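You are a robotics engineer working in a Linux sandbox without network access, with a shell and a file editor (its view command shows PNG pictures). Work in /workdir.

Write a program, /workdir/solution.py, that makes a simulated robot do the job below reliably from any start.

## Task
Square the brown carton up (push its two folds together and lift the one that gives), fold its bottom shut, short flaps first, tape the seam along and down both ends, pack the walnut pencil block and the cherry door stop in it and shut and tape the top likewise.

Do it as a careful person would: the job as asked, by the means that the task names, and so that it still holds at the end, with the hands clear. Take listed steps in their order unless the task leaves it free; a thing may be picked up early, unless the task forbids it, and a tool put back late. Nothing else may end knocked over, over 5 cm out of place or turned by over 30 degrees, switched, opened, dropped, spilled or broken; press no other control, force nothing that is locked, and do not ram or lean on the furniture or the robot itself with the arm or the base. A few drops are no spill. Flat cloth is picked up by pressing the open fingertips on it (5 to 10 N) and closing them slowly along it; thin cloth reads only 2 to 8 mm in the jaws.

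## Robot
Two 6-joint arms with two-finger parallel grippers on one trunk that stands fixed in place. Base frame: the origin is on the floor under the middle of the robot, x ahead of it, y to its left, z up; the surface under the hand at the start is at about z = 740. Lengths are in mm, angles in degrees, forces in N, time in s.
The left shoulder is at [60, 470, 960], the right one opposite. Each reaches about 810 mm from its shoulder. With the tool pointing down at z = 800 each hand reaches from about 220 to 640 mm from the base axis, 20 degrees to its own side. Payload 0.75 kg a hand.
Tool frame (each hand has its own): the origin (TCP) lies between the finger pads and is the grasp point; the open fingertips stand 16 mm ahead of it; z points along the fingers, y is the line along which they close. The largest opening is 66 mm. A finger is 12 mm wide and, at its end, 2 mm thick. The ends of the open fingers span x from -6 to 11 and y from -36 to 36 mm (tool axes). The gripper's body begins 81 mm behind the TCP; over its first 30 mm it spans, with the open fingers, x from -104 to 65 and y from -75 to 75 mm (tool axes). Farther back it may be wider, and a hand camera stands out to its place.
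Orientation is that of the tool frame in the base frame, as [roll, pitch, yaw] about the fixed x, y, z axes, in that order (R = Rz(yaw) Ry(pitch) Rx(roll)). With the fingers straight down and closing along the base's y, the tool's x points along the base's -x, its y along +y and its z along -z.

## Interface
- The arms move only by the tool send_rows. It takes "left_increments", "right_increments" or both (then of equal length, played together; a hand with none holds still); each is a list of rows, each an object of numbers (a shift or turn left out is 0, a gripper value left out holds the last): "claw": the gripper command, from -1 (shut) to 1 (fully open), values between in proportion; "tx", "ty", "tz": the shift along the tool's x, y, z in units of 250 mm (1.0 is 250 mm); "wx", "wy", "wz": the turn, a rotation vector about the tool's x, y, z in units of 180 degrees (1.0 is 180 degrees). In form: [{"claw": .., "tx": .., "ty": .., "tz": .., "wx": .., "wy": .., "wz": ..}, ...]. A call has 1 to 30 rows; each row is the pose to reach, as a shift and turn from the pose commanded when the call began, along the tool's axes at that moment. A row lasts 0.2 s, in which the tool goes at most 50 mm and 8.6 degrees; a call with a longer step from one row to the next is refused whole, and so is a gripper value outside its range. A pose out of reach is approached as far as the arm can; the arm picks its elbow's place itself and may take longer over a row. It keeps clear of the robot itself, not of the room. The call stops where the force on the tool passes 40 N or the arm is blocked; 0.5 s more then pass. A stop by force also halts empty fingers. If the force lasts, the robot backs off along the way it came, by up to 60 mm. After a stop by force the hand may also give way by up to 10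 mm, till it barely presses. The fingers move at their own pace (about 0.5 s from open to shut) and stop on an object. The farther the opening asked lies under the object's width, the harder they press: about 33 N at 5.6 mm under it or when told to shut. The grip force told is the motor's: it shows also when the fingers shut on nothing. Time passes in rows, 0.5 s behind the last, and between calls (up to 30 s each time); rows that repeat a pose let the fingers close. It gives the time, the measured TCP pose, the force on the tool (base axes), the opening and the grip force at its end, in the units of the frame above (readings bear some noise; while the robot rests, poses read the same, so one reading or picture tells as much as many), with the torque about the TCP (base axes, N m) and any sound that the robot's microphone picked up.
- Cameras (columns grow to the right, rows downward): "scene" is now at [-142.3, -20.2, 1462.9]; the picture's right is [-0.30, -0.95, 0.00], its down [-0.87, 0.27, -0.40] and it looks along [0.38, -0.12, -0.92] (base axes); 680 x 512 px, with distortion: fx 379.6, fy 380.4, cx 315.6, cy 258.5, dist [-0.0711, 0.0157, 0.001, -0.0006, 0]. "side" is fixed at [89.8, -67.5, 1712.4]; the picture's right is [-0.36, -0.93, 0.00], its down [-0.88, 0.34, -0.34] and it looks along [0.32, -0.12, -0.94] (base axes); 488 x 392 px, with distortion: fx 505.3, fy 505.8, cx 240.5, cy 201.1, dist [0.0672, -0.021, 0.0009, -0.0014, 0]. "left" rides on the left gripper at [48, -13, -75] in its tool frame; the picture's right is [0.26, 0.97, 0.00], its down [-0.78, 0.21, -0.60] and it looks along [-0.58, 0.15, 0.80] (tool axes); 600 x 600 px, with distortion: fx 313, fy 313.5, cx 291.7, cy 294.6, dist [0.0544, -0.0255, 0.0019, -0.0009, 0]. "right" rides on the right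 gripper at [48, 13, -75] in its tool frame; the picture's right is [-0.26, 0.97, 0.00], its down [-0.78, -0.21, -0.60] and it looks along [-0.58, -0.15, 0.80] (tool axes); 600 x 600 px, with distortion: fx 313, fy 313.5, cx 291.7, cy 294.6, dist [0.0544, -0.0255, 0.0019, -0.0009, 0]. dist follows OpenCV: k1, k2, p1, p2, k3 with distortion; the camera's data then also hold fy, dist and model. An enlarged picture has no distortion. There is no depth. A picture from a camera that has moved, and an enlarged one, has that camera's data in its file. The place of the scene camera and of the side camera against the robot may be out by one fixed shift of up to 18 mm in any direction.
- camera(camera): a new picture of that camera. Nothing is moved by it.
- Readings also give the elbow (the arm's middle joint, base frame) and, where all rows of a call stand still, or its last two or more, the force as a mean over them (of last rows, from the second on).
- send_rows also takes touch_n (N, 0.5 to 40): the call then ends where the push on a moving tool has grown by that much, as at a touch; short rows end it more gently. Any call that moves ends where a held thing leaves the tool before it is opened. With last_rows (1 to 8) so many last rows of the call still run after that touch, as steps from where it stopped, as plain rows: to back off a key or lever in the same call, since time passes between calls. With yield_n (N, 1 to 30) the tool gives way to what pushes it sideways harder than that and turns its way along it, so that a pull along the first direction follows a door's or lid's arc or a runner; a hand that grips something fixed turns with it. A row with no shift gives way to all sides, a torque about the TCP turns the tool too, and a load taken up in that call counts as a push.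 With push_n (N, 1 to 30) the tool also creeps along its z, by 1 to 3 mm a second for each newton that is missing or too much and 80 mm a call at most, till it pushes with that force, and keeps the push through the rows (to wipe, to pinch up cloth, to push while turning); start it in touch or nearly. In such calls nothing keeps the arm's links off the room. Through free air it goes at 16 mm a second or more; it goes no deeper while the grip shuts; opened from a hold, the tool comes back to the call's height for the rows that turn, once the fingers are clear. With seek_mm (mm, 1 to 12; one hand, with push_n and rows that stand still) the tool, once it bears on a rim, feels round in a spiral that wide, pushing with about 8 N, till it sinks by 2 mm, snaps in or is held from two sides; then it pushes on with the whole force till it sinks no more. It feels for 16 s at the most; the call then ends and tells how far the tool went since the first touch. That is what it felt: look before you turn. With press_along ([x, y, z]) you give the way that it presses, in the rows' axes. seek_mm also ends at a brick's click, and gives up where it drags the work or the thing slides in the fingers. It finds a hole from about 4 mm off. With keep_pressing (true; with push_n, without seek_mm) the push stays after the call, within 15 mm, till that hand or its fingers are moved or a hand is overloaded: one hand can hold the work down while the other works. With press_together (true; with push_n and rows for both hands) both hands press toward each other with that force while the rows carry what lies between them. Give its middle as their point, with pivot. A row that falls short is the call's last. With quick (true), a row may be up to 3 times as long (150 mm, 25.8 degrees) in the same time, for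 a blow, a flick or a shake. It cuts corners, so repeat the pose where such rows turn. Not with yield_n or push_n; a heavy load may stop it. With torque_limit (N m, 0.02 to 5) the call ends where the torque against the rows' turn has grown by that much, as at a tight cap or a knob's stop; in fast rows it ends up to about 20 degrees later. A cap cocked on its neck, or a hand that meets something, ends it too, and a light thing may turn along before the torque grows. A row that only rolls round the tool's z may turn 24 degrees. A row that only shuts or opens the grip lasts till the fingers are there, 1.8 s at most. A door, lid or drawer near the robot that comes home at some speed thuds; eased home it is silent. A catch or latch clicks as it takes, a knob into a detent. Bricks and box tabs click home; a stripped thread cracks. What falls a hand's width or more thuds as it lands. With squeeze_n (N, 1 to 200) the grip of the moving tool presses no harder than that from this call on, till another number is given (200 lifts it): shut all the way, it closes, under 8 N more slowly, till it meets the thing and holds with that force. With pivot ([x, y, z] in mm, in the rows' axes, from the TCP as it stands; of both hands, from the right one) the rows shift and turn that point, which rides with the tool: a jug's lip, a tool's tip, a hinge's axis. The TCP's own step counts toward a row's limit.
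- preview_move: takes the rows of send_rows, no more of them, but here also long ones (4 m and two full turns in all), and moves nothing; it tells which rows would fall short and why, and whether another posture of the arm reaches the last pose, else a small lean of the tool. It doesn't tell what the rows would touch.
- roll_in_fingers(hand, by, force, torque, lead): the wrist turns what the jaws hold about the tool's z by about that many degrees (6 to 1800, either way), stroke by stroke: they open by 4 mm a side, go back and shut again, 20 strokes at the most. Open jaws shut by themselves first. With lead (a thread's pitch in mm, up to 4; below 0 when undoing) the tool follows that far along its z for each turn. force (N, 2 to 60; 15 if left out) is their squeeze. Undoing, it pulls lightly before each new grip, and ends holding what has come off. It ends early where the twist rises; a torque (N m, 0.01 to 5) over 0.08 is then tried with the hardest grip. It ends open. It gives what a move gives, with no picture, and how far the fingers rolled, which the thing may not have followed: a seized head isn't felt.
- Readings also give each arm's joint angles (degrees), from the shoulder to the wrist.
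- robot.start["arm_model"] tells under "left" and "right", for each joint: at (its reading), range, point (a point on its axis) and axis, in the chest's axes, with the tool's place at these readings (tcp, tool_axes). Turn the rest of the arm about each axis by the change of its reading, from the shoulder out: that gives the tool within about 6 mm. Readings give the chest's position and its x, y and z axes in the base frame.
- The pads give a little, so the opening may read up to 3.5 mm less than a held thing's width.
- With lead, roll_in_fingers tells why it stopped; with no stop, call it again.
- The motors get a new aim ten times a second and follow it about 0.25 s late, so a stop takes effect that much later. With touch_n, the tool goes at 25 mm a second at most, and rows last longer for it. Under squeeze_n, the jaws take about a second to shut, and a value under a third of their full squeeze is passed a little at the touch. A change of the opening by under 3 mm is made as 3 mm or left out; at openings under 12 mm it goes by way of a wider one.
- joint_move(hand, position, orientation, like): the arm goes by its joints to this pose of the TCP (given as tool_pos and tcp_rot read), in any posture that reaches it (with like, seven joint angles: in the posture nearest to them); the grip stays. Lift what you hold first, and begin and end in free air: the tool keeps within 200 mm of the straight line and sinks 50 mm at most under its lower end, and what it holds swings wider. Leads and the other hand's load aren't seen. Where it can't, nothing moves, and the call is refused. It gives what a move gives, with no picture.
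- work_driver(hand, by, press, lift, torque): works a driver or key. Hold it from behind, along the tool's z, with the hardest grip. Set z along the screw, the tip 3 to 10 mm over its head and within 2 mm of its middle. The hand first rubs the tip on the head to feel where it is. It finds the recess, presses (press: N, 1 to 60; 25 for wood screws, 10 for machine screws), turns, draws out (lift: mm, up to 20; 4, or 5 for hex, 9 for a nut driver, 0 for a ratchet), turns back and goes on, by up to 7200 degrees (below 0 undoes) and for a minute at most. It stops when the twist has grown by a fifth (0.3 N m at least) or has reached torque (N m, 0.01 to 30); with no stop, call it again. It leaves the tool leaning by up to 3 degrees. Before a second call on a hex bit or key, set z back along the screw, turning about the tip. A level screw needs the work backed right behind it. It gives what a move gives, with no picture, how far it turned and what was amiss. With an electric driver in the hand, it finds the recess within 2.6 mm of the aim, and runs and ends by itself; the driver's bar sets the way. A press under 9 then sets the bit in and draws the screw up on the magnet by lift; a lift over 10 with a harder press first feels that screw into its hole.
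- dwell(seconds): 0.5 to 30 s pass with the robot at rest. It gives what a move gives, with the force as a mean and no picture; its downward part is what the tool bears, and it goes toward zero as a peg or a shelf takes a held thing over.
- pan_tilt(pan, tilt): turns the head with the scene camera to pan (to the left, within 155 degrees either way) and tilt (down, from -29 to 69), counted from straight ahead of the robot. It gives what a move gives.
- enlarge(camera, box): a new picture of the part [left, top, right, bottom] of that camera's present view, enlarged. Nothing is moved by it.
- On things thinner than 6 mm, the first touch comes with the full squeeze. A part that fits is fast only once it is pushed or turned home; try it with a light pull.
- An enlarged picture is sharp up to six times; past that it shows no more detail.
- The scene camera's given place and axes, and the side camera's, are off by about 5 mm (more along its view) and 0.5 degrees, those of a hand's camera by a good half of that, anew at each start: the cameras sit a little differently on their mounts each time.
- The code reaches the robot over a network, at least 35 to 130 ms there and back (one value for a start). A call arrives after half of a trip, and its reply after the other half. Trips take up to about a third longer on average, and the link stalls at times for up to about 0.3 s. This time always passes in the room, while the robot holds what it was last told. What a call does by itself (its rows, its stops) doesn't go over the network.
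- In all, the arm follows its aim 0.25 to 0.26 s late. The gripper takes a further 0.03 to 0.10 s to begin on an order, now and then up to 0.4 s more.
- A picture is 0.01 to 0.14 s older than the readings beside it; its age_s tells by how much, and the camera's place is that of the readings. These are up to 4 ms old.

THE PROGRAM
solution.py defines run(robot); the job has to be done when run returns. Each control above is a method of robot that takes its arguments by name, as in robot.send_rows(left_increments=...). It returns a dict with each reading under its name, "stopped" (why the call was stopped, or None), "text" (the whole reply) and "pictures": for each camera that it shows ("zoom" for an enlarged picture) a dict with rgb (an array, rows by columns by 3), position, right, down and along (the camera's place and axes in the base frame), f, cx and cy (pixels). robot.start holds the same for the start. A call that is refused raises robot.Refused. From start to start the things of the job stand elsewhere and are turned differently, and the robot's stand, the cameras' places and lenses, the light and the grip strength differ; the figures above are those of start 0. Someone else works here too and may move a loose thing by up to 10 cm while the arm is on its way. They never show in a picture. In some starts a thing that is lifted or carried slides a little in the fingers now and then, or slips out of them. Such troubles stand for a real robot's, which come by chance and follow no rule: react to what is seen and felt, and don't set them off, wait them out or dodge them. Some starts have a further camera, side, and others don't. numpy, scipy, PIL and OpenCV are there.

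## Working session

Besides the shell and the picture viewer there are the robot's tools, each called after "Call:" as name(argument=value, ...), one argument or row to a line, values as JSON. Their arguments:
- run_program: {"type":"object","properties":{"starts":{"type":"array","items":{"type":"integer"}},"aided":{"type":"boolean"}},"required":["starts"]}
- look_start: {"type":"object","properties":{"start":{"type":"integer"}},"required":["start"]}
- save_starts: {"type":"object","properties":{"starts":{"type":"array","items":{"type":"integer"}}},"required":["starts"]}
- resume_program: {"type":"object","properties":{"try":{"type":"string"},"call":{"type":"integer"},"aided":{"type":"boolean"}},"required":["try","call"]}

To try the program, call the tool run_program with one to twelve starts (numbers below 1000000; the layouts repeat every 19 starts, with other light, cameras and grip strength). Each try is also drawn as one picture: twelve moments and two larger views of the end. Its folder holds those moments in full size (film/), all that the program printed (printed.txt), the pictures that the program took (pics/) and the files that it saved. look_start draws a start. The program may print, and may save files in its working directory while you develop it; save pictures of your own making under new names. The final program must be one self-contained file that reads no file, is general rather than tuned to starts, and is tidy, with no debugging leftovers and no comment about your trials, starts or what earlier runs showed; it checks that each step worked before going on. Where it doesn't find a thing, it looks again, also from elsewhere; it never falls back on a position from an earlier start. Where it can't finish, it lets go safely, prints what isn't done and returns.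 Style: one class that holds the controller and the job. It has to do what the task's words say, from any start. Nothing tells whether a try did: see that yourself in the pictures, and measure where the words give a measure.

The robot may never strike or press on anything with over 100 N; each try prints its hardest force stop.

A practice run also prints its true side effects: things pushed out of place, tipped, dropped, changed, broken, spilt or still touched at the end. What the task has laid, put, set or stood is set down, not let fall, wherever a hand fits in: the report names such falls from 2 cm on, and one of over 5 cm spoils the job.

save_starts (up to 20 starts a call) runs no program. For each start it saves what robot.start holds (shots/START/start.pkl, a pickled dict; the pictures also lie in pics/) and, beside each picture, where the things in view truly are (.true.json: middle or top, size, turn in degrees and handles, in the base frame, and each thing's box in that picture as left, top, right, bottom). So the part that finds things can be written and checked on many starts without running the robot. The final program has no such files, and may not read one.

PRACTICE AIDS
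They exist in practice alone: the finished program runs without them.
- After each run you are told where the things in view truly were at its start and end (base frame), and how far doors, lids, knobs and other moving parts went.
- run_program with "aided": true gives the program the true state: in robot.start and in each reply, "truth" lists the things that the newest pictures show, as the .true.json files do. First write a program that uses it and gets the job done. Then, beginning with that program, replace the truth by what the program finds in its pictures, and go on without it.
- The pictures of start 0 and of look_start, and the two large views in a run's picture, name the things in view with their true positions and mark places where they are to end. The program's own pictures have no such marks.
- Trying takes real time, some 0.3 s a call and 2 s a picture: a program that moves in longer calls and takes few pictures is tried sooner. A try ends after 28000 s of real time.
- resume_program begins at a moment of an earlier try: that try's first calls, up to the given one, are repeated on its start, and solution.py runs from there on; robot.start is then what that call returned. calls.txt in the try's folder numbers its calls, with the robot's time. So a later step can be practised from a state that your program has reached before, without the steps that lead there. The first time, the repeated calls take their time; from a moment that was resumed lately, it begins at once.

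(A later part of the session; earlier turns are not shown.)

```bash
cd /workdir; cat src/p5.py
```

```text
    # ------------------------------------------------------------ squaring the carton

    def survey(self):
        self.call('pan_tilt', pan=-12, tilt=52)
        self.park()
        self.view('scene')
        for name in SEARCH:
            self.find(name)

    def expect(self, angles):
        self.things['carton'] = bent(self.things['carton'], angles)

    def fold_way(self, hand, carton):
        """A hand's poses above, beside and at its fold of the flat carton, with its tips on the table."""
        along, floor = carton['pose'][1][:, 0], carton['pose'][0] * LEVEL + TABLE * UP
        if hand == 'left':
            out = -along
            poses = [tip_at(floor - (LONG + 3) * along, pointing(heading(along) + skew, 52, roll))
                     for skew in (10, -10, 28, -28, 42) for roll in (-90, 90)]
        else:
            out = along
            poses = [tip_at(floor + (LONG + 2 * SHORT + 3 + 17 * sin(dip) * .65) * along, pointing(heading(along) + 160, dip), 11)
                     for dip in (56, 66)]
        return self.choose(hand, ([shifted(pose, 12 * out + 35 * UP), shifted(pose, 12 * out), pose] for pose in poses),
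                           ('carton', 'table', 'arm'), 0)

    def squaring_ease(self, flat, least=0.):
        """How much room a flat carton has for the hands and for leaning over, up to 1; 0 if no more than the least."""
        merit = distance([skin(boxes_of(bent(flat, {0: shear}))) for shear in (FLAT, 145)], self.thing_boxes('carton')).min() / 25
        for hand in HANDS:
            way = merit > least and self.fold_way(hand, flat)
            merit = min(merit, self.ease(hand, way, ('carton', 'table', 'arm'), 0)) if way else 0.
        return merit if merit > least else 0.

    def squaring_place(self):
        """The best pose for the flat carton."""
        best, chosen = 0., None
        for x, y in sorted(itertools.product((370, 395, 420), range(-235, 0, 15)), key=lambda at: math.dist(at, (395, -100))):
            flat = lying('carton', x, y, -90)
            merit = self.squaring_ease(flat, best + .1)
            if merit:
                best, chosen = merit, flat['pose']
        if not chosen:
            raise RuntimeError('there is no room to square the carton')
        return chosen

    def sliding_route(self, carton, goal):
        """The poses by which the flat carton slides to a goal, well clear of the other things."""
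        middle, others = middle_of(carton), self.thing_boxes('carton')
        turn, shift = turn_of(goal[1] @ carton['pose'][1].T), middle_of(dict(carton, pose=goal)) - middle
        cloud = (skin(boxes_of(carton), 25) - carton['pose'][0]) @ carton['pose'][1]
        routes = [[shifted(swung(carton['pose'], middle, turned * turn), shift * [ahead, aside, 0])
                   for ahead, aside, turned in np.vstack([np.linspace((0, 0, 0), via, 5), np.linspace(via, (1, 1, 1), 5)[1:]])]
                  for via in itertools.product((.5, 0, 1), repeat=3)]
        return max(routes, key=lambda route: np.round(np.log(np.maximum(
            distance([cloud @ R.T + p for p, R in route], others, 30.), 1)).sum()))

    def drag(self, goal):
        """Slide the flat carton under the shut fingertips; with the right hand alone if the left can't reach it."""
        carton = self.things['carton']

        def way(hand, route, along):
            tips = [(p + along * R[:, 0]) * LEVEL + (TABLE + 3 * CARD) * UP for p, R in route]
            tips = [tips[0] + 45 * UP] + tips + [tips[-1] + 45 * UP]
            return self.choose(hand, ([tip_at(tip, pointing(-np.sign(SHOULDER[hand][1]) * bearing, dip), 11) for tip in tips]
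                                      for dip in (62, 50, 40) for bearing in (70, 50, 90)), ('carton', 'table', 'arm'), 0)

        route = self.sliding_route(carton, goal)
        ways = {'left': way('left', route, -60), 'right': way('right', route, 155)}
        if not all(ways.values()):
            shift = middle_of(dict(carton, pose=goal)) - middle_of(carton)
            ways = {'right': way('right', self.sliding_route(carton, shifted(carton['pose'], shift)), SHORT)}
        if not all(ways.values()):
            raise RuntimeError('the carton is out of reach')
        for hand in ways:
            self.travel(hand, ways[hand][0], 0)
        self.still_there('carton', 8)
        self.move(10, **{hand: ways[hand][1] for hand in ways})
        felt = self.press(**dict.fromkeys(ways, -11 * UP))
        self.move(12, **{hand: [shifted(pose, felt[hand]) for pose in ways[hand][2:-1]] for hand in ways})
        for _ in range(2):  # the soft arms trail behind
            self.nudge(6, **{hand: np.clip(self.tip(hand, ways[hand][-2]) - self.tip(hand, self.pose(hand)), -15, 15) * LEVEL for hand in ways})
        self.things['carton'] = dict(carton, pose=(goal if len(ways) > 1 else shifted(carton['pose'], shift)))
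        self.relax(**{hand: ways[hand][-1] for hand in ways})
        self.park()

    def bring_near(self):
        """Bring the flat carton to where both hands reach its folds."""
        for name in SEARCH:
            self.find(name)
        goal = self.squaring_place()
        for attempt in range(5):
            carton = self.find('carton', shift=12., turn=6.)
            off = self.steps(carton['pose'], goal, 15, 5)
            if off == 1 or off == 2 and attempt > 1 and self.squaring_ease(carton, .5):
                return
            self.drag(goal)
        raise RuntimeError('the carton does not slide into place')

    def pop_open(self):
        """Push the flat carton's folds together and lift the one that gives."""
        if self.find('carton', folds=12.)['bends'][0] > 12:
            return
        if not self.squaring_ease(self.things['carton'], .1):
            self.bring_near()
        along, ways = self.things['carton']['pose'][1][:, 0], {hand: self.fold_way(hand, self.things['carton']) for hand in HANDS}
        if not all(ways.values()):
            raise RuntimeError('the folds are out of reach')
        for hand in HANDS:
            self.travel(hand, ways[hand][0], 0)
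        self.still_there('carton', 4)
        self.move(8, **{hand: ways[hand][1] for hand in HANDS})
        self.press(left=-7 * UP, right=-7 * UP)
        floor = {hand: self.tip(hand, self.pose(hand))[2] for hand in HANDS}

        def skimming(hand, height, share):
            place, R = between(*ways[hand][1:], share)
            return place * LEVEL + (self.aim(hand)[0][2] + .8 * (floor[hand] + height - self.tip(hand, self.pose(hand))[2])) * UP, R

        for heights in ((1.5, 1.5), (1.5, 3.5), (3.5, .5)):
            self.relax(4, **{hand: shifted(self.aim(hand), 4 * UP) for hand in HANDS})
            for share in (0, .2, .4, 1):
                self.move(4, **{hand: skimming(hand, height, share) for hand, height in zip(HANDS, heights)})
            start = self.aim('right')
            for force, lift in ((12, 0), (18, 9), (24, 17), (26, 26)):
                push = force * unit(360 * along + lift * UP)
                self.move(3, {'left': push, 'right': -push}, left=self.aim('left'), right=shifted(start, lift * UP))
            self.expect({0: 10})
            if self.see('carton', folds=8.) and self.things['carton']['bends'][0] > 6:
                break
            self.expect({0: FLAT})
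            self.move(3, {'left': 8 * along, 'right': -8 * along}, left=self.aim('left'), right=start)
        else:
            raise RuntimeError('no fold of the carton gives')

        def lifted(shear):
            return shifted(start, 2 * SHORT * ((cos(shear) - 1) * along + sin(shear) * UP) - 3 * UP)

        for shear, force in ((25, 15), (38, 9), (52, 5), (66, 2)):
            self.move(8, {'left': force * along, 'right': -force * along}, left=self.aim('left'), right=lifted(shear))
        self.bear(left=0 * along)
        self.relax(8, right=[lifted(shear) for shear in (55, 45, 35, 25)] + [shifted(lifted(22), 25 * along + up * UP) for up in (0, 70)])
        self.expect({0: 28})

    def lean_over(self, seconds):
        """Take the lying carton's upper right fold between the right hand's open fingers, and hold its walls
        leaning the other way for a while, so that the folds take a set."""
        carton, peak = self.things['carton'], 134.
        (origin, R), shear = carton['pose'], carton['bends'][0]
        along, braced = R[:, 0], shear < 70

        def at(angle, above=0., back=0., axes=None):
            axes = way[0][1] if axes is None else axes
            inset = 17 + min(9, (13.6 * cos(angle) - CARD) / sin(angle)) - back
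            tip = origin + (LONG + 2 * SHORT * cos(angle) - inset) * along + (2 * SHORT * sin(angle) + CARD + above) * UP
            return tip_at(tip, axes, sideways=12 * np.sign(axes[2, 1]))

        way = self.choose('right', ([at(shear, 45, 50, axes)] + [at(angle, 0, 0, axes) for angle in np.linspace(shear, peak, 5)]
                                    for skew in (170, 155, 185) for roll in (-90, 90)
                                    for axes in [pointing(heading(along) + skew, 45, roll)]), ('carton', 'arm'), 24)
        brace = braced and self.fold_way('left', carton)
        if not way or brace is None:
            raise RuntimeError('the walls are out of reach')
        fetched = braced and self.steps(self.aim('left'), brace[2], 12, 60) > 1
        if fetched:
            self.withdraw('left')
            self.travel('left', brace[0], 0)
        self.travel('right', way[0], 24)
        self.still_there('carton')
        if fetched:
            self.move(6, left=[shifted(pose, 3 * UP) for pose in brace[1:]])
        self.move(10, right=at(shear, 6, 40))
        self.settle('right')
        self.move(6, right=[at(shear, 6, 12), at(shear)])
        for angle, force in ((shear + 10, 10), (55, 7), (72, 6), (88, 5)) if braced else ():
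            push = force * unit(2 * (LONG + SHORT * cos(angle)) * along + 2 * SHORT * sin(angle) * UP)
            self.move(6, {'left': push * LEVEL, 'right': -push}, left=self.aim('left'), right=at(max(angle, shear + 10)))
        self.bear(right=-3 * along - 20 * UP)
        self.expect({0: 90})
        if braced:
            self.relax(20, left=[shifted(self.aim('left'), up * UP - out * along) for out, up in ((12, 10), (50, 110))])
            self.park('left')
        self.move(6, {'right': -12 * UP}, right=[at(98), at(106)])
        self.move(8, {'right': -5 * UP}, right=[at(angle) for angle in np.linspace(106, peak, 5)[1:]])
        self.call('dwell', seconds=seconds)
        self.move(8, {'right': 0 * UP}, right=[at(angle, up, up) for angle, up in zip(np.linspace(peak, 90, 5), (0, 4, 8, 12, 20))])
        self.move(15, right=at(90, 60, 60))

    def square(self):
        """Bend the opened carton's folds until it stays square."""
        for attempt in range(7):
            shear = self.find('carton', folds=12., shift=12.)['bends'][0]
            if shear > 89 - attempt:
                self.squared = True
                return self.park()
            if shear < 12:
                raise RuntimeError('the carton has fallen flat')
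            self.lean_over(float(np.clip((90 - shear) / 2, 1, 4 + attempt)))
        raise RuntimeError('the carton does not stay square')

    # ------------------------------------------------------------ turning the carton

    def free_spot(self, wanted, radius, *spared):
        """The place on the table nearest to the wanted one that has so much room around it."""
        shifts = np.array([(x, y, 0) for x in range(-40, 41, 10) for y in range(-100, 101, 10)])
        room = distance((wanted + shifts)[:, None] + np.outer([TABLE + 15, TABLE + 35], UP), self.thing_boxes(*spared), radius)
        return wanted + shifts[np.argmin(norm(shifts * [1.5, 1, 0]) - 6 * room)]

    def standing_place(self):
        return self.free_spot(np.array([395., -150., 0.]), 160., 'carton')

    def stand_up(self):
        """Pinch the lying carton's upper near flap, lift it till it hangs, and set it down with that mouth up."""
        carton = self.find('carton', folds=2.)
        if abs(carton['pose'][1][2, 1]) > .7:
            return
        ahead = unit(carton['pose'][1][:, 1] * np.sign(carton['pose'][1][0, 1]) * LEVEL)
        left, corners = np.cross(UP, ahead), np.vstack(corners_of(carton))
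        grip = max((pose[0] for pose in part_poses(carton)[4:]), key=lambda hinge: hinge @ (UP - ahead)) - 42 * ahead
        depth, axes = ((corners - grip) @ ahead).max(), frame(cos(22) * ahead + sin(22) * left, -left)
        upright = spin(-heading(ahead) * UP) @ spin(90 * left)
        end = (self.standing_place() + upright @ (grip - middle_of(carton))) * LEVEL + (TABLE + depth) * UP

        def at(tilt, share, height):
            return tip_at((grip + share * (end - grip)) * LEVEL + height * UP, spin(-share * heading(ahead) * UP) @ spin(tilt * left) @ axes)

        start = at(22, 0, grip[2] - 6)
        self.travel('right', shifted(start, 6 * UP - 65 * ahead), FULL_OPENING)
        self.still_there('carton')
        self.move(12, right=start)
        self.move(4, opening={'right': 0.}, right=at(22, 0, grip[2] + 10))
        self.grasp('right', .8, 8)
        self.move(14, right=[at(tilt, share, TABLE + 14 + depth * sin(tilt) + 156 * cos(tilt))
                             for tilt, share in ((22, 0), (35, .25), (50, .5), (70, .8), (90, 1))])
        self.move(5, right=at(90, 1, end[2] - 2))
        self.things['carton'] = dict(carton, pose=(end + upright @ (carton['pose'][0] - grip), upright @ carton['pose'][1]))
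        self.grip(right=40.)
        self.nudge(15, right=-75 * self.aim('right')[1][:, 2])
        self.park()
        if abs(self.find('carton', shift=15., turn=6., folds=4.)['pose'][1][2, 1]) < .7:
            raise RuntimeError('the carton does not stand')

    def swivel(self, bearing, place):
        """Turn and shift the shut carton on the table, stroke by stroke, between the two hands' shut fingertips."""
        for stroke in range(8):
            carton = self.find('carton', shift=12., turn=8.)
            middle, now = middle_of(carton), heading(carton['pose'][1][:, 0])
            left_over, shift = wrap(bearing - now - 60) + 60, (place - middle) * LEVEL
            if abs(left_over) < 6 and norm(shift) < max(20, 11 * stroke):
                return self.park()
            strokes = [(start, np.clip(start + 1.15 * left_over, least, most), (LONG, SHORT)[k % 2] + CARD)
                       for least, most in ((45, 152), (55, 142), (55, 130)) for k in range(4) for start in [(now + 90 * k) % 360] if 35 < start < 160]
            for start, end, half in sorted(strokes, key=lambda s: .05 * abs(s[0] - 100) - (s[1] - s[0]) * np.sign(left_over)):
                def at(hand, dip, share, gap, height):
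                    angle, side = start + share * (end - start), np.sign(SHOULDER[hand][1])
                    axes = pointing(-72 + .45 * (angle - 108) if hand == 'left' else 50 + .55 * (angle - 50), dip)
                    return tip_at(middle + share * shift + side * (half + gap) * toward(angle) + height * UP, axes, -6)

                stages = [(0, 24, 70), (0, 20, 8), *((k / 8, 0, 8) for k in range(9)), (1, 20, 8), (1, 30, 80)]
                ways = {hand: self.choose(hand, ([at(hand, dip, *stage) for stage in stages] for dip in dips), ('carton', 'arm'), 0)
                        for hand, dips in zip(HANDS, ((49, 54, 59), (42, 48)))}
                if all(ways.values()):
                    break
            else:
                raise RuntimeError('the carton cannot be turned here')
            for hand in HANDS:
                self.travel(hand, ways[hand][0], 0)
            self.still_there('carton', 8)
            self.move(12, **{hand: ways[hand][1:3] for hand in HANDS})
            self.bear(left=-7 * toward(start), right=7 * toward(start))
            for first, push in ((3, 7 * toward((start + end) / 2)), (7, 7 * toward(end))):
                self.move(8, {'left': -push, 'right': push}, **{hand: ways[hand][first:first + 4] for hand in HANDS})
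            self.things['carton'] = dict(carton, pose=shifted(swung(carton['pose'], middle, .87 * (end - start) * UP), shift))
            self.relax(15, **{hand: ways[hand][-2:] for hand in HANDS})
        raise RuntimeError('the carton does not turn')

    def roll_over(self):
        """Lift the carton between the shut fingertips, beside the tape, and lay it on its side with its mouth to the robot."""
        carton = self.find('carton', shift=12., turn=6.)
        if carton['pose'][1][2, 1] > -.7:
            return
        middle, flaps = middle_of(carton), mouth(carton)
        left, end = flaps['left']['out'], self.standing_place() + (TABLE + SHORT + CARD) * UP
        top = (middle + end) / 2 * LEVEL + (TABLE + 165) * UP
        stages = [(middle + share * (top - middle), tilt) for share, tilt in ((0, 0), (.5, 0), (.6, 8), (.8, 18), (1, 35), (1, 55))]
        stages += [(top + share * (end - top), tilt) for share, tilt in ((.2, 70), (.45, 82), (.6, 90), (1, 90))]

        def at(hand, axes, place, tilt, gap=0.):
            out, turn = np.sign(SHOULDER[hand][1]) * left, spin(tilt * left)
            point = place + (LONG + CARD + gap) * out + 48 * turn @ flaps['near']['out']
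            return touching(point, out, turn @ axes)

        def carried(place, tilt):
            return dict(carton, pose=shifted(swung(carton['pose'], middle, tilt * left), place - middle))

        # The fingertips only hold if they meet the walls nearly square
        slants = [size * (cos(dip) * flaps['far']['out'] - sin(dip) * UP) for size in (.27, .34) for dip in (45, 30, 60)]
        ways = {hand: self.choose(hand, ([at(hand, axes, middle + 30 * UP, 0, 35), at(hand, axes, middle, 0, 20)]
                                         + [at(hand, axes, *stage) for stage in stages]
                                         + [at(hand, axes, end, 90, 22), at(hand, axes, end + 50 * UP, 90, 40)]
                                         for slant in slants for roll in (0, 180, 40, -40, 140, -140)
                                         for axes in [frame(slant - np.sign(SHOULDER[hand][1]) * left, slant) @ spin(roll * UP)]),
                                  ('carton', 'arm'), 0) for hand in HANDS}
        if not all(ways.values()):
            raise RuntimeError('the carton cannot be rolled over here')
        for hand in HANDS:
            self.travel(hand, ways[hand][0], 0)
        self.still_there('carton')
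        self.move(10, **{hand: ways[hand][1:3] for hand in HANDS})
        self.bear(left=-17 * left, right=17 * left)
        self.move(8, **{hand: ways[hand][3] for hand in HANDS})
        self.things['carton'] = carried(*stages[1])
        if not self.see('carton', resting=False, lift=10., tilt=3.) or middle_of(self.things['carton'])[2] < middle[2] + 8:
            self.move(8, **{hand: ways[hand][2] for hand in HANDS})
            self.things['carton'] = carton
            raise RuntimeError('the carton does not come up')
        self.move(10, **{hand: ways[hand][4:-2] for hand in HANDS})
        self.things['carton'] = carried(end, 90)
        self.relax(10, **{hand: ways[hand][-2:] for hand in HANDS})
        self.park()
        if self.find('carton', shift=15., turn=6.)['pose'][1][2, 1] < -.7:
            raise RuntimeError('the carton did not roll over')
```

```bash
cd /workdir; cat src/p7.py src/p9.py; cat dev/lg.sh; cat dev/b.sh
```

```text
    # ------------------------------------------------------------ packing

    @staticmethod
    def taking(item, along, height, turn, dip=90, lean=0):
        """The poses above and at an item for a grip across it; turn is from its length to where the fingers point."""
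        position, R = item['pose']
        bearing = heading(R[:, 0]) + turn
        axes = spin(lean * toward(bearing)) @ pointing(bearing, dip)
        hold = tip_at((position + along * R[:, 0]) * LEVEL + (TABLE + height + 6 * cos(dip)) * UP, axes)
        return [shifted(hold, 30 * UP - 25 * axes[:, 2]), hold]

    def packing_grip(self, item, least=.5):
        """The right hand's way to a grip from straight above at an item's end; None if it has none with such ease."""
        name = item['name']
        way = self.choose('right', (self.taking(item, end, 23, 180 * (end < 0)) for end in ITEMS[name][1:]), (name,), FULL_OPENING)
        return way if way and self.ease('right', way, (name,), FULL_OPENING) > least else None

    def handy_places(self, item):
        """Poses on the table at which the right hand can take an item for packing."""
        others, (position, R) = self.thing_boxes(item['name']) + [BASE_PLATE], item['pose']
        for x, y in sorted(itertools.product(range(250, 351, 20), range(-20, 121, 20)), key=lambda at: math.dist(at, (270, 40))):
            for turn in sorted(range(-180, 180, 30), key=abs):
                moved = dict(item, pose=(np.array([x, y, position[2]]), spin(turn * UP) @ R))
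                if distance([skin(boxes_of(moved))], others)[0] > 25 and self.packing_grip(moved, .85):
                    yield moved['pose']

    def hand_over(self, item):
        """Set an item down within the right hand's reach."""
        name, balance, places = item['name'], ITEMS[item['name']][0], list(itertools.islice(self.handy_places(item), 24))
        slants = sorted(itertools.product((90, 70, 55, 42), (0, 10, -10, 20, -20), (0, 10, -10, 20, -20)),
                        key=lambda s: (90 - s[0]) / 3 + abs(s[1]) + 1.3 * abs(s[2]))
        for least, hand, (dip, skew, lean), turn in itertools.product((.7, .2), HANDS, slants, (0, 180)):
            way = self.taking(item, balance, 13, turn + skew, dip, lean)
            if self.ease(hand, way, (name, 'table'), FULL_OPENING) < least:
                continue
            hold = compose(invert(item['pose']), self.taking(item, balance, 13, turn, dip)[1])
            ends = ([shifted(end, 50 * UP), end] for place in places for end in [compose(place, hold)])
            end = self.choose(hand, ends, (name, 'table'), FULL_OPENING)
            if end:
                break
        else:
            return self.slide_out(item)
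        self.pick(hand, name, way, FULL_OPENING, 26, 50, balance * AHEAD)
        self.nudge(10, **{hand: 45 * UP})
        self.set_down(hand, end[1])

    def slide_out(self, item):
        """Pull an item that no hand can take toward the open table, under the shut fingertips."""
        name, (position, R) = item['name'], item['pose']
        cloud, others = skin(boxes_of(item)), self.thing_boxes(name) + [BASE_PLATE]

        def merit(shift):
            room = distance([cloud + share * shift for share in np.linspace(0, 1, 8)], others, 80.)
            return room[-1] - .4 * norm((position + shift - (330, 110, 0)) * LEVEL) - 500 * (room.min() < min(room[0], 12) - 4)

        shift = max((far * toward(bearing) for bearing in range(0, 360, 15) for far in (60, 110)), key=merit)
        top = position + min(ITEMS[name][0] * 1.4, 0) * R[:, 0] + 18 * UP
        for hand in HANDS:
            way = self.choose(hand, ([touching(point, UP, pointing(bearing, dip)) for point in (top + 40 * UP, top, top + shift, top + shift + 40 * UP)]
                                     for dip in (80, 68, 55, 42) for bearing in range(-150, 151, 20)), (name, 'table'), 0)
            if way:
                break
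        else:
            raise RuntimeError('the %s is out of reach' % name)
        self.travel(hand, way[0], 0)
        self.still_there(name)
        self.move(8, **{hand: way[1]})
        felt = self.press(**{hand: -9 * UP})[hand]
        self.move(8, **{hand: shifted(way[2], felt)})
        self.things[name] = dict(item, pose=shifted(item['pose'], shift))
        self.relax(**{hand: way[3]})
        self.park(hand)

    def set_down(self, hand, pose):
        """Bring a held item to the table with the hand at about this pose, and let go."""
        name, held = self.held[hand]
        item = dict(self.things[name], pose=compose(pose, held))
        pose = compose(grounded(item)['pose'], invert(held))
        self.travel(hand, shifted(pose, 45 * UP))
        self.move(7, {hand: -3 * UP}, **{hand: pose})
        self.held[hand] = None
        self.relax(12, {hand: FULL_OPENING}, **{hand: [pose, pose, shifted(pose, 45 * UP - 30 * pose[1][:, 2])]})
        self.park(hand)

    def lower_in(self, name):
        """Lower the held item into the carton, beside what is in it, till its free end rests on the bottom.
        The hand only just fits between the flaps, so it goes in at the middle and then to the side."""
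        flaps = self.flaps()
        far, left, wall = flaps['far']['out'], flaps['left']['out'], flaps['far']['hinge'] * LEVEL + TABLE * UP
        taken = sum((self.things[other]['pose'][0] - wall) @ left for other in self.packed)
        first, last = -np.sign(taken) * np.array([16, 22]) if self.packed else (0, 26)
        way = [tip_at(wall - 37 * far + aside * left + height * UP, pointing(heading(far), 68))
               for aside, height in ((first, 265), (first, 92), (last, 84), (last, 63))]
        self.travel('right', way[0])
        self.still_there('carton')
        self.move(10, right=way[1])
        self.settle('right')
        self.move(5, right=way[2:])
        self.held['right'] = None
        self.grip(right=FULL_OPENING)
        self.move(12, right=way[2::-1])

    def lies_inside(self, name):
        """Look into the carton with the right hand's camera."""
        carton = self.find('carton')
        middle = middle_of(carton) * LEVEL + TABLE * UP
        self.travel('right', tip_at(middle + 215 * UP, pointing(heading(mouth(carton)['far']['out']), 105)), FULL_OPENING, False)
        view = self.view('right')
        walls = project(view['lens'], self.camera_pose(view), skin(boxes_of(carton)[:4]))
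        view['log'] = view['log'] - np.median(sample(view['log'], walls[None]), axis=1)
        for other in self.packed:  # paint it out, or it may pass for this one
            pixels = project(view['lens'], self.camera_pose(view), np.vstack(corners_of(self.things[other])))
            hull = cv2.convexHull(np.rint(pixels).astype(np.int32))
            cv2.polylines(cv2.fillConvexPoly(view['log'], hull, (0, 0, 0)), [hull], True, (0, 0, 0), 5)
        guesses = [dict(guess, pose=shifted(guess['pose'], 2 * CARD * UP), colour=shaded_wood) for guess in ways_to_lie(name, *middle[:2], 0)]
        return self.search(guesses, (32, 80), SEARCH[name][2], view, tilt=4.)

    def pack(self):
        """Put the items into the carton, the nearer one first."""
        for name in sorted(set(ITEMS) - self.packed, key=lambda name: self.things[name]['pose'][0][0]):
            if name in self.lifted and self.lies_inside(name):
                self.packed.add(name)
                continue
            self.park()
            self.find('carton')
            for _ in range(4):
                way = self.packing_grip(self.find(name, shift=12., turn=8.))
                if way:
                    break
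                self.hand_over(self.things[name])
            else:
                raise RuntimeError('the %s does not come within reach' % name)
            self.pick('right', name, way, FULL_OPENING, 26, 50)
            self.lifted.add(name)
            self.nudge(10, right=50 * UP)
            self.lower_in(name)
            if not self.lies_inside(name):
                raise RuntimeError('the %s is not in the carton' % name)
            self.packed.add(name)
        for name in ITEMS:
            self.things.pop(name, None)
        self.park()

    # ------------------------------------------------------------ the job

    def withdraw(self, hand):
        """Take a hand away from what it touches; what it holds, it keeps."""
        pinching = not self.held[hand] and not self.opening[hand] and self.width(hand) > .8
        self.follow({hand: [self.joints(hand)] * 3}, {hand: np.zeros(3)}, {hand: self.width(hand) + 26} if pinching else None)
        start = self.aim(hand)
        if self.clearances(hand, [self.goal[hand]], self.obstacles(hand))[0] < CLEARANCE:
            ways = [[start, shifted(start, up * UP - back * start[1][:, 2])] for back, up in ((70, 10), (50, 50), (0, 80), (40, 130), (30, 0))]
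            tracks = [tracks[hand] for tracks in (self.tracks({hand: way}, 12) for way in ways) if tracks]
            if tracks:
                self.follow({hand: max(tracks, key=lambda track: np.minimum(self.clearances(hand, track, self.obstacles(hand)), 30).mean())})

    def put_away(self):
        """Set down what the hands hold, and take them clear."""
        if self.holds('right') == 'tape gun':
            self.put_gun_back()
        for hand in HANDS:
            if self.held[hand]:
                self.set_down(hand, self.taken_at[hand])
        self.park()

    def back_off(self):
        """After a mishap: come clear of everything, as far as that can be done."""
        for step in [functools.partial(self.withdraw, hand) for hand in ('right', 'left')] + [self.put_away] * 2:
            try:
                step()
            except (RuntimeError, self.robot.Refused) as trouble:
                print('While backing off:', trouble)

    def plan(self):
        """The stages of the job. Each step first looks at what is left to do, so a stage can be begun again."""
        def sealing(end):
            tape = (self.shut_long_flaps, self.take_gun, self.tape_half)
            return [('fold the short %s flaps' % end, self.crease_short_flaps, self.fold_short_flaps),
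                    ('shut the %s and tape half of it' % end, self.fold_near_flap, self.fold_far_flap, *tape),
                    ('put the gun back and check the tape', self.return_gun, self.mend_tail),
                    ('tape the other half of the %s' % end, self.face_untaped_end, *tape),
                    ('put the gun back and check the tape', self.return_gun, self.mend_tail)]

        return [('find the things', self.survey),
                ('calibrate the arms roughly', functools.partial(self.calibrate, 4)),
                ('bring the carton within reach', self.bring_near),
                ('calibrate the arms', functools.partial(self.calibrate, 8)),
                ('square the carton up', self.pop_open, self.square),
                ('stand the carton on its top', self.stand_up),
                *sealing('bottom'),
                ('turn the carton over', self.roll_over, self.stand_up),
                ('pack the pencil block and the door stop', self.pack),
                *sealing('top'),
                ('leave the top sealed', functools.partial(self.check_seam, 'left', 'right'))]

    def run(self):
        stages = self.plan()
        for k, (words, *steps) in enumerate(stages):
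            for _ in range(ATTEMPTS):
                try:
                    for step in steps:
                        step()
                    break
                except (RuntimeError, self.robot.Refused) as trouble:
                    print('Trying to %s: %s' % (words, trouble))
                    self.back_off()
            else:
                print('Not done: ' + '; '.join(stage[0] for stage in stages[k:]))
                return
        print('The carton is packed and taped.')
#!/bin/bash
# lg.sh RUN from to : compact log between call numbers
python3 - "$@" <<'P'
import sys,re
r,a,b=sys.argv[1],int(sys.argv[2]),int(sys.argv[3]); n=0
for l in open('/workdir/runs/%s/printed.txt'%r):
    if l.startswith('....'): break
    m=re.match(r'\s*(?:!! |STOP )?(\d+) ',l) or re.search(r'call (\d+)',l)
    if m: n=int(m[1])
    if a<=n<=b and l.strip(): print(re.sub(r' +',' ',l.rstrip()).replace('see carton','C').replace('bends ','').replace(' at ',' ')[:170])
P
#!/bin/bash
# b.sh 'python settings' [run/state]
cd /workdir; cat src/p[1-9].py dev/dv.py > solution.py
echo "STATE=None; AT=None; FAILS=9; SPLIT=(); WATCH=(); BOX=[150,110,460,343]; KEEP=1; TRACE=(); PEEK=(); QUIET=(); GUN=0; INSPECT=(); UNTIL=(99,0); $1" >> solution.py
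if [ -n "$2" ]; then echo "STATE='$(base64 -w0 runs/$2.pkl)'" >> solution.py; python3 -c "import pickle;print('call',pickle.load(open('runs/$2.pkl','rb'))['n'])"; fi
python3 -c "import ast;ast.parse(open('/workdir/solution.py').read())"
```

```bash
cd /workdir; cat src/p2.py
```

```text
# ---------------------------------------------------------------- shapes of the things


def brown(c):
    return ramp(c[..., 1], .03, .09) * ramp(c[..., 2], .1, .2) * ramp(c[..., 0], 3.3, 3.7)


def walnut(c):
    return (ramp(c[..., 1], .12, .2) * ramp(c[..., 1], .5, .42) * ramp(c[..., 2], .1, .17) * ramp(c[..., 2], .55, .45)
            * ramp(c[..., 0], 4.85, 4.6))


def cherry(c):
    return ramp(c[..., 1], .29, .36) * ramp(c[..., 2], .22, .3) * ramp(c[..., 2], .65, .55) * ramp(c[..., 0], 3.6, 4.)


def shaded_wood(c):
    """Either wood, in a picture whose colours are told as differences from the card around it."""
    return ramp(c[..., 1] - .55 * c[..., 2], .02, .08)


def red(c):
    return ramp(c[..., 1] - c[..., 2], .15, .3) * ramp(c[..., 1], .25, .4)


def amber(c):
    return ramp(c[..., 1], .12, .22) * ramp(c[..., 2], .2, .35)


def black(c):
    return ramp(c[..., 0], 4.8, 4.4)


def mirror(c):
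    return np.ones(c.shape[:-1])


def white(c):
    return ramp(np.abs(c[..., 1]) + np.abs(c[..., 2]), .3, .2) * ramp(c[..., 0], 4.5, 4.8)


def solid(corners, colour, creases=False, step=9.):
    """A convex body: its face planes, and points strewn along its edges with the two faces that meet there."""
    corners = np.array(corners, float)
    planes = np.unique(ConvexHull(corners).equations.round(5) + 0., axis=0)
    on = np.abs(corners @ planes[:, :3].T + planes[:, 3]) < .02
    points, tangents, faces = [], [], []
    for (a, on_a), (b, on_b) in itertools.combinations(zip(corners, on), 2):
        pair, length = np.flatnonzero(on_a & on_b), norm(b - a)
        if len(pair) == 2 and length > 4.5:
            count = max(1, int(length / step))
            points += [a + (b - a) * (k + .5) / count for k in range(count)]
            tangents += [(b - a) / length] * count
            faces += [pair] * count
    sharp = planes[faces][:, :, :3].prod(1).sum(1) < .8
    return dict(corners=corners, planes=planes, points=np.array(points), tangents=np.array(tangents),
                faces=np.array(faces), crease=sharp & creases, colour=colour, box=block(*zip(corners.min(0), corners.max(0))))


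def cuboid(x, y, z):
    return list(itertools.product(x, y, z))


def cylinder(x, y, radius, heights, sides=24):
    return [(x + radius * cos(a), y + radius * sin(a), z) for a in np.arange(sides) * 360 / sides for z in heights]


LONG, SHORT, CARD, FLAP = 105., 75., 3.4, 75.5  # half sizes inside the carton, card thickness, flap length
HINGE = (50.8, 47.2)  # the long and the short flaps' hinges, from the carton's middle
FLAT = 2.  # the angle at the flat carton's folds
ROLLER, ROLLER_RADIUS = np.array([141., -50., 0.]), 11.  # in the gun's axes: x to its nose, z up as it lies
HANDLE, NOSE = np.array([-87., -17.7, 0.]), np.array([152., -50., -25.])
SHAPES = {
    'carton': [solid(cuboid((-a, a), (-b, b), (-CARD / 2, CARD / 2)), brown)
               for a, b in [(LONG, HINGE[0])] * 2 + [(SHORT, HINGE[1])] * 2]
    + [solid(cuboid((-a, a), (0, FLAP), (-CARD / 2, CARD / 2)), brown) for a in [103.5, 103.5, 71.5, 71.5] * 2],
    'pencil block': [solid(cuboid((-55, 55), (-22, 22), (-19, 19)), walnut, True, 6)],
    'door stop': [solid([(x, y, z) for x, z in ((-60, -17), (-60, 17), (-47, 17), (60, -14), (60, -17)) for y in (-19, 19)],
                        cherry, True, 6)],
    'tape gun': [solid([c for x, y, z in (((-152, -25), 7.5, 13.5), ((-149, -28), 10.5, 13.5), ((-149, -28), 7.5, 16.5))
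                        for c in cuboid(x, (-17.7 - y, -17.7 + y), (-z, z))], red, False, 6),
                 solid(cylinder(36, 9.6, 52.5, (-24.5, 24.5)), amber, True),
                 solid(cylinder(36, 9.6, 36, (-25.5, 25.5)), red),
                 solid(cylinder(*ROLLER[:2], ROLLER_RADIUS, (-25, 25), 12), black),
                 solid([(x, y, z) for x, y in ((-38, 21), (-38, -33), (140, -55), (147, -50), (65, 20)) for z in (-27.5, -25.5)], mirror)],
    'leaflet': [solid([(x, y + d, z) for x in (-210, 210) for y, z in ((-76, -132), (76, 132)) for d in (0, 2)],
                      white, False, 20)],
}
RESTING_HEIGHT = {'carton': CARD, 'pencil block': 19., 'door stop': 17., 'tape gun': 27.5, 'leaflet': 132.}


def lying(name, x, y, yaw):
    """A thing as it lies on the table at the start. The carton's bends are its folds' angle and its eight flaps'."""
    bends = np.r_[FLAT, np.zeros(8)] if name == 'carton' else np.zeros(0)
    return dict(name=name, pose=(np.array([x, y, TABLE + RESTING_HEIGHT[name]]), spin(yaw * UP)), bends=bends)


def ways_to_lie(name, x, y, yaw):
    """A thing as it lies at the start, and on the other sides on which it may come down if it falls."""
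    thing = lying(name, x, y, yaw)
    position, R = thing['pose']
    rolls = {'pencil block': (90,), 'door stop': (90, -90), 'tape gun': (180,)}.get(name, ())
    return [thing] + [grounded(dict(thing, pose=(position, R @ spin(roll * AHEAD)))) for roll in rolls]


def varied(thing, change):
    """A thing after a shift, a turn and a change of its bends."""
    position, R = thing['pose']
    return dict(thing, pose=(position + change[:3], spin(change[3:6]) @ R), bends=thing['bends'] + change[6:])


def bent(carton, angles):
    """The carton with some of its bends, given by their places, set anew."""
    return dict(carton, bends=np.array([angles.get(k, angle) for k, angle in enumerate(carton['bends'])], float))


def part_poses(thing):
    """The poses of a thing's bodies. The carton's own pose is its front wall's, with x along it and y from bottom
    to top; its bodies are the front, back, left and right wall, then their bottom flaps, then their top flaps."""
    if thing['name'] != 'carton':
        return [thing['pose']] * len(SHAPES[thing['name']])
    origin, R = thing['pose']
    along, up, inward = R.T
    s, c = sin(thing['bends'][0]), cos(thing['bends'][0])
    side, normal = c * along + s * inward, c * inward - s * along
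    poses = [(origin + SHORT * side + offset + n * CARD / 2, np.array([R @ [m[2], 0, -m[0]], up, n]).T)
             for offset, n in ((-SHORT * side, -inward), (SHORT * side, inward), (-LONG * along, normal), (LONG * along, -normal))
             for m in [n @ R]]
    for k, angle in enumerate(thing['bends'][1:]):
        (middle, wall), end, s, c = poses[k % 4], 1 if k > 3 else -1, sin(angle), cos(angle)
        poses.append((middle + end * HINGE[k % 4 > 1] * up, wall @ [[end, 0, 0], [0, end * c, end * s], [0, -s, c]]))
    return poses


def middle_of(thing):
    return np.mean([pose[0] for pose in part_poses(thing)[:4]], axis=0)


def grounded(thing):
    """The thing as it rests on the table, with one of its axes upright."""
    R = thing['pose'][1]
    upright = R[:, np.abs(R[2]).argmax()]
    thing = dict(thing, pose=swung(thing['pose'], middle_of(thing), np.degrees(np.cross(upright * np.sign(upright[2]), UP))))
    return dict(thing, pose=shifted(thing['pose'], (TABLE - np.vstack(corners_of(thing))[:, 2].min()) * UP))


def mouth(carton):
    """The standing carton's upper flaps by side: each one's place in bends, its hinge's middle and outward normal."""
    first, poses, flaps = 8 if carton['pose'][1][2, 1] > 0 else 4, part_poses(carton), {}
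    for k in range(4):
        normal = poses[k][1][:, 2]
        side = ('far' if normal[0] > 0 else 'near') if k < 2 else ('left' if normal[1] > 0 else 'right')
        flaps[side] = dict(index=first + k - 3, hinge=poses[first + k][0], out=normal, angle=carton['bends'][first + k - 3])
    return flaps


def on_flap(flap, angle, reach, off=0.):
    """For a flap folded in by an angle: a point so far from its hinge and off its outer face, the way from
    the hinge to its edge, and its outer face's normal."""
    edgeward, normal = cos(angle) * UP - sin(angle) * flap['out'], cos(angle) * flap['out'] + sin(angle) * UP
    return flap['hinge'] + reach * edgeward + (CARD / 2 + off) * normal, edgeward, normal


def boxes_of(thing):
    """The room that a thing takes up."""
    if thing['name'] == 'leaflet':
        return placed(thing['pose'], [(np.zeros(3), spin(60 * AHEAD), np.array([210., 153., 4.]))])
    return [placed(pose, [body['box']])[0] for pose, body in zip(part_poses(thing), SHAPES[thing['name']])]


def colours_of(thing):
    return [thing.get('colour', body['colour']) for body in SHAPES[thing['name']]]


def corners_of(thing):
    return [body['corners'] @ R.T + p for (p, R), body in zip(part_poses(thing), SHAPES[thing['name']])]


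# ---------------------------------------------------------------- fitting shapes to pictures


def log_colours(rgb):
    """Brightness, red over green and green over blue, as logarithms: the ratios hardly change with the light.
    Where the red is overexposed, it is guessed from the rest."""
    smooth = cv2.GaussianBlur(rgb.astype(np.float32), (0, 0), .8)
    r, g, b = np.log(smooth + 6).transpose(2, 0, 1)
    excess = r - g - .55 * (g - b)
    return np.dstack([(r + g + b) / 3, r - g + ramp(smooth[..., 0], 240, 254) * np.maximum(1.5 * excess, -excess), g - b])


def project(lens, camera, points):
    """Pixel places of points; the camera is a pose whose axes are right, down and along the view."""
    fx, fy, cx, cy, k1, k2, p1, p2 = lens
    Q = (points - camera[0]) @ camera[1]
    depth = np.maximum(Q[..., 2], 1.)
    x, y = Q[..., 0] / depth, Q[..., 1] / depth
    r = np.minimum(x * x + y * y, 2.2)
    k = 1 + k1 * r + k2 * r * r
    return np.stack([fx * (x * k + 2 * p1 * x * y + p2 * (r + 2 * x * x)) + cx,
                     fy * (y * k + p1 * (r + 2 * y * y) + 2 * p2 * x * y) + cy], -1)


def sample(image, pixels, border=cv2.BORDER_REPLICATE):
    pixels = pixels.astype(np.float32)
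    return cv2.remap(image, pixels[..., 0], pixels[..., 1], cv2.INTER_LINEAR, borderMode=border)


def hidden(points, eye, normals, offsets):
    """Which points a convex body, given by its face planes, hides from the eye."""
    out, slope = points @ normals.T + offsets, (eye - points) @ normals.T
    slope[np.abs(slope) < 1e-9] = 1e-9
    at = -out / slope
    return np.maximum(np.where(slope < 0, at, 0).max(1), 2 / norm(eye - points)) < np.where(slope > 0, at, 1).min(1)


def shadowed(points, eye, boxes):
    """Which points lie behind any of the boxes."""
    behind = np.zeros(len(points), bool)
    for middle, R, half in boxes:
        if (np.abs((eye - middle) @ R) > half).any():
            normals = np.vstack([R.T, -R.T])
            behind |= hidden(points, eye, normals, -normals @ middle - np.tile(half, 2))
    return behind


def in_place(poses, bodies, points):
    positions, axes = (np.array(v)[bodies] for v in zip(*poses))
    return np.einsum('nij,nj->ni', axes, points) + positions


def outline(thing, eye, screens):
    """The points of a thing's edges that show from the eye: their bodies, and places and tangents in those."""
    shape, poses, found = SHAPES[thing['name']], part_poses(thing), []
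    for k, (body, (p, R)) in enumerate(zip(shape, poses)):
        facing = (body['planes'] @ np.r_[R.T @ (eye - p), 1] > 0)[body['faces']]
        keep = (facing[:, 0] != facing[:, 1]) | (facing[:, 0] & body['crease'])
        if thing['name'] == 'carton':  # a crease that is hardly bent doesn't show
            straight, y = np.abs(thing['bends'][1:]) < 15, body['points'][:, 1]
            keep &= ~((np.abs(y) > HINGE[k > 1] - .1) & straight[k + 4 * (y > 0)] if k < 4 else (y < .1) & straight[k - 4])
        found.append((np.full(keep.sum(), k), body['points'][keep], body['tangents'][keep]))
    bodies, points, tangents = (np.concatenate(v) for v in zip(*found))
    places = in_place(poses, bodies, points)
    seen = ~shadowed(places, eye, screens)
    for k, (body, (p, R)) in enumerate(zip(shape, poses)):
        normals = body['planes'][:, :3] @ R.T
        seen &= (bodies == k) | ~hidden(places, eye, normals, body['planes'][:, 3] - normals @ p + .2 * (len(shape) < 12) - .2)
    return bodies[seen], points[seen], tangents[seen]


def probe(view, model, x, spread):
    """Where a picture should show edges, their outward normals, and how they move with each unknown."""
    thing, camera = model(x, view)
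    shape, poses, lens = SHAPES[thing['name']], part_poses(thing), view['lens']
    bodies, points, tangents = outline(thing, camera[0], view['screens'])
    places = in_place(poses, bodies, points)
    pixels, depth = project(lens, camera, places), (places - camera[0]) @ camera[1][:, 2]
    along, scale = project(lens, camera, in_place(poses, bodies, points + tangents)) - pixels, lens[0] / np.maximum(depth, 1)
    ok = ((pixels > 3) & (pixels < np.array(view['log'].shape[1::-1]) - 4)).all(1) & (depth > 25) & (norm(along) > .25 * scale)
    if ok.sum() < 4:
        return None
    bodies, points, pixels, along = bodies[ok], points[ok], pixels[ok], along[ok] / norm(along[ok])[:, None]
    middles = np.array([body['corners'].mean(0) for body in shape])[bodies]
    inward = project(lens, camera, in_place(poses, bodies, points + .05 * (middles - points))) - pixels
    normals = along @ [[0, 1], [-1, 0]]
    normals *= np.where((inward * normals).sum(1) > 0, -1, 1)[:, None]
    slopes = []
    for column in spread.T:
        other, moved = model(x + .02 * column, view)
        slopes.append(((project(lens, moved, in_place(part_poses(other), bodies, points)) - pixels) * normals).sum(1) / .02)
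    return dict(log=view['log'], pixels=pixels, normals=normals, along=along, slopes=np.array(slopes).T, scale=scale[ok],
                colours=np.array(colours_of(thing))[bodies])


def edge_profile(p, reach):
    """Contrast along each probe's normal, and how well the colour on its inner side suits the body."""
    across = p['pixels'][:, None] + p['normals'][:, None] * np.arange(-reach - 4, reach + 5.)[:, None]
    strip = sum(sample(p['log'], across + k * p['along'][:, None]) for k in (-4, -2, 0, 2, 4)) / 5
    contrast = norm((strip[:, 5:-3] - strip[:, 3:-5]) * [.5, 1.2, .7])
    inner, suits = (strip[:, :-8] + strip[:, 1:-7]) / 2, np.zeros_like(contrast)
    for colour in set(p['colours']):
        suits[p['colours'] == colour] = colour(inner[p['colours'] == colour])
    strength = contrast ** 2 / (contrast ** 2 + .03 ** 2) * suits * (contrast >= maximum_filter1d(contrast, 3, axis=1))
    return contrast, strength


def narrow(probes, mean, cov, rng, rounds=8, count=900):
    """Narrow a cloud of guesses down to those whose edges lie on edges of the pictures."""
    root = np.linalg.cholesky(cov)
    slopes = np.vstack([p['slopes'] for p in probes]) @ root
    sizes, modes = np.linalg.eigh(slopes.T @ slopes / len(slopes))
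    felt = sizes >= min(.05, sizes[-1])
    slopes, basis, rest = slopes @ modes[:, felt], root @ modes[:, felt], root @ modes[:, ~felt]
    reach = int(np.clip(3 * norm(slopes).max(), 8, 110))
    strength = np.vstack([edge_profile(p, reach)[1] for p in probes])
    blurred = np.array([np.minimum(gaussian_filter1d(strength, w, axis=1, mode='constant') * w * 2.5,
                                   maximum_filter1d(strength, 4 * w + 1, axis=1)) for w in (1, 2, 4, 8, 16, 32)], np.float32)
    rows, centre, cloud = np.arange(len(slopes)), np.zeros(felt.sum()), np.eye(felt.sum())
    for _ in range(rounds):
        root = np.linalg.cholesky(cloud)
        table = blurred[np.clip(np.round(np.log2(.4 * norm(slopes @ root) + 1e-6)), 0, 5).astype(int), rows].ravel()
        guesses = centre + rng.standard_normal((count, len(centre))) @ root.T
        index = np.clip(np.rint(guesses @ slopes.T).astype(int) + reach, 0, 2 * reach) + rows * (2 * reach + 1)
        score = min(.25, 60 / len(rows)) * table[index].sum(1) - .5 * ((guesses @ basis.T + mean) ** 2).sum(1)
        best = guesses[np.argsort(-score)[:count // 12]]
        centre, cloud = best.mean(0), .75 * np.cov(best.T).reshape(cloud.shape) + .25 * cloud
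    return basis @ centre, 3 * basis @ cloud @ basis.T + rest @ rest.T + .004 * np.eye(len(mean))


def polish(probes, mean, width):
    """One least-squares step onto the nearest edges. Also gives the covariance and how well each point hit."""
    reach, found = int(3 * width + 2), []
    for p in probes:
        contrast, strength = edge_profile(p, reach)
        a, b, c = contrast[:, :-2], contrast[:, 1:-1], contrast[:, 2:]
        at = np.arange(1 - reach, reach) + np.clip(.5 * (a - c) / np.minimum(a - 2 * b + c, -1e-6), -.5, .5)
        merit = strength[:, 1:-1] * np.exp(-.5 * (at / (width * np.maximum(1, p['scale'] / 1.5))[:, None]) ** 2)
        best = np.arange(len(merit)), merit.argmax(1)
        found.append((at[best], merit[best], np.hypot(.7, .9 * p['scale'])))
    offsets, hits, noise = (np.concatenate(v) for v in zip(*found))
    slopes, weights = np.vstack([p['slopes'] for p in probes]), hits * (hits > .1) / noise ** 2 / 4
    cov = np.linalg.inv(slopes.T @ (slopes * weights[:, None]) + np.eye(len(mean)))
    return cov @ (slopes.T @ (weights * offsets) - mean), cov, hits


def fit(views, model, start, spread, sweeps=2):
    """Fit unknowns to pictures. model(x, view) gives a thing and the camera; the prior is start + spread @ noise.
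    The result's match is the share of the expected edge points that were found."""
    spread = spread[:, spread.any(0)]
    rng, z, cov = np.random.default_rng(0), np.zeros(spread.shape[1]), np.eye(spread.shape[1])
    for width in [0] * sweeps + [2.5, 1.8, 1.5, 1.5]:
        probes = [p for p in (probe(view, model, start + spread @ z, spread) for view in views) if p]
        if not probes:
            return dict(x=start, cov=spread @ spread.T, match=0., hits=0.)
        if width:
            step, cov, hits = polish(probes, z, width)
        else:
            step, cov = narrow(probes, z, cov, rng)
        z = z + step
    return dict(x=start + spread @ z, cov=spread @ cov @ spread.T, match=hits.sum() / max(len(hits), 25), hits=hits.sum())


def likely_places(view, camera, thing, reach, turns, count=8, cell=4.):
    """Copies of a thing, shifted over the table and turned, whose silhouette has its colours and stands out."""
    middle, eye, pad = middle_of(thing), camera[0], 380
    cells = np.array([np.arange(-r - pad, r + pad + 1, cell) for r in reach], object)
    grid = np.stack(np.meshgrid(*cells, [0], indexing='ij'), -1)[:, :, 0].astype(float) + middle
    picture = sample(view['log'], project(view['lens'], camera, grid), cv2.BORDER_CONSTANT)
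    colours, size, found = colours_of(thing), int(2 * pad / cell) + 1, []
    maps = {colour: colour(picture).astype(np.float32) for colour in set(colours)}
    for turn in turns:
        guess, masks = dict(thing, pose=swung(thing['pose'], middle, turn * UP)), np.zeros((size, size), np.uint8)
        for k, corners in sorted(enumerate(corners_of(guess)), key=lambda body: body[1][:, 2].max()):
            flat = eye + (corners - eye) * ((middle[2] - eye[2]) / (corners[:, 2:] - eye[2]))
            cv2.fillConvexPoly(masks, cv2.convexHull(np.rint((flat - middle + pad)[:, 1::-1] / cell).astype(np.int32)), k + 1)
        ring = (cv2.dilate(masks, np.ones((11, 11))) > 0) & (cv2.dilate(masks, np.ones((3, 3))) == 0)
        score = 0
        for colour, image in maps.items():
            inside = np.isin(masks, [k + 1 for k, own in enumerate(colours) if own is colour])
            kernel = inside / (masks > 0).sum() - ring / ring.sum() * inside.sum() / (masks > 0).sum()
            score = score + cv2.matchTemplate(image, kernel.astype(np.float32), cv2.TM_CCORR)
        for i, j in np.argwhere(score == cv2.dilate(score, np.ones((15, 15)))):
            found.append((score[i, j], turn, np.array([i * cell - reach[0], j * cell - reach[1], 0])))
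    chosen = []
    for score, turn, shift in sorted(found, key=lambda f: -f[0])[:200]:
        if all(norm(shift - s) > 25 or abs(wrap(turn - t)) > 25 for t, s in chosen):
            chosen.append((turn, shift))
    return [dict(thing, pose=shifted(swung(thing['pose'], middle, turn * UP), shift)) for turn, shift in chosen[:count]]
```

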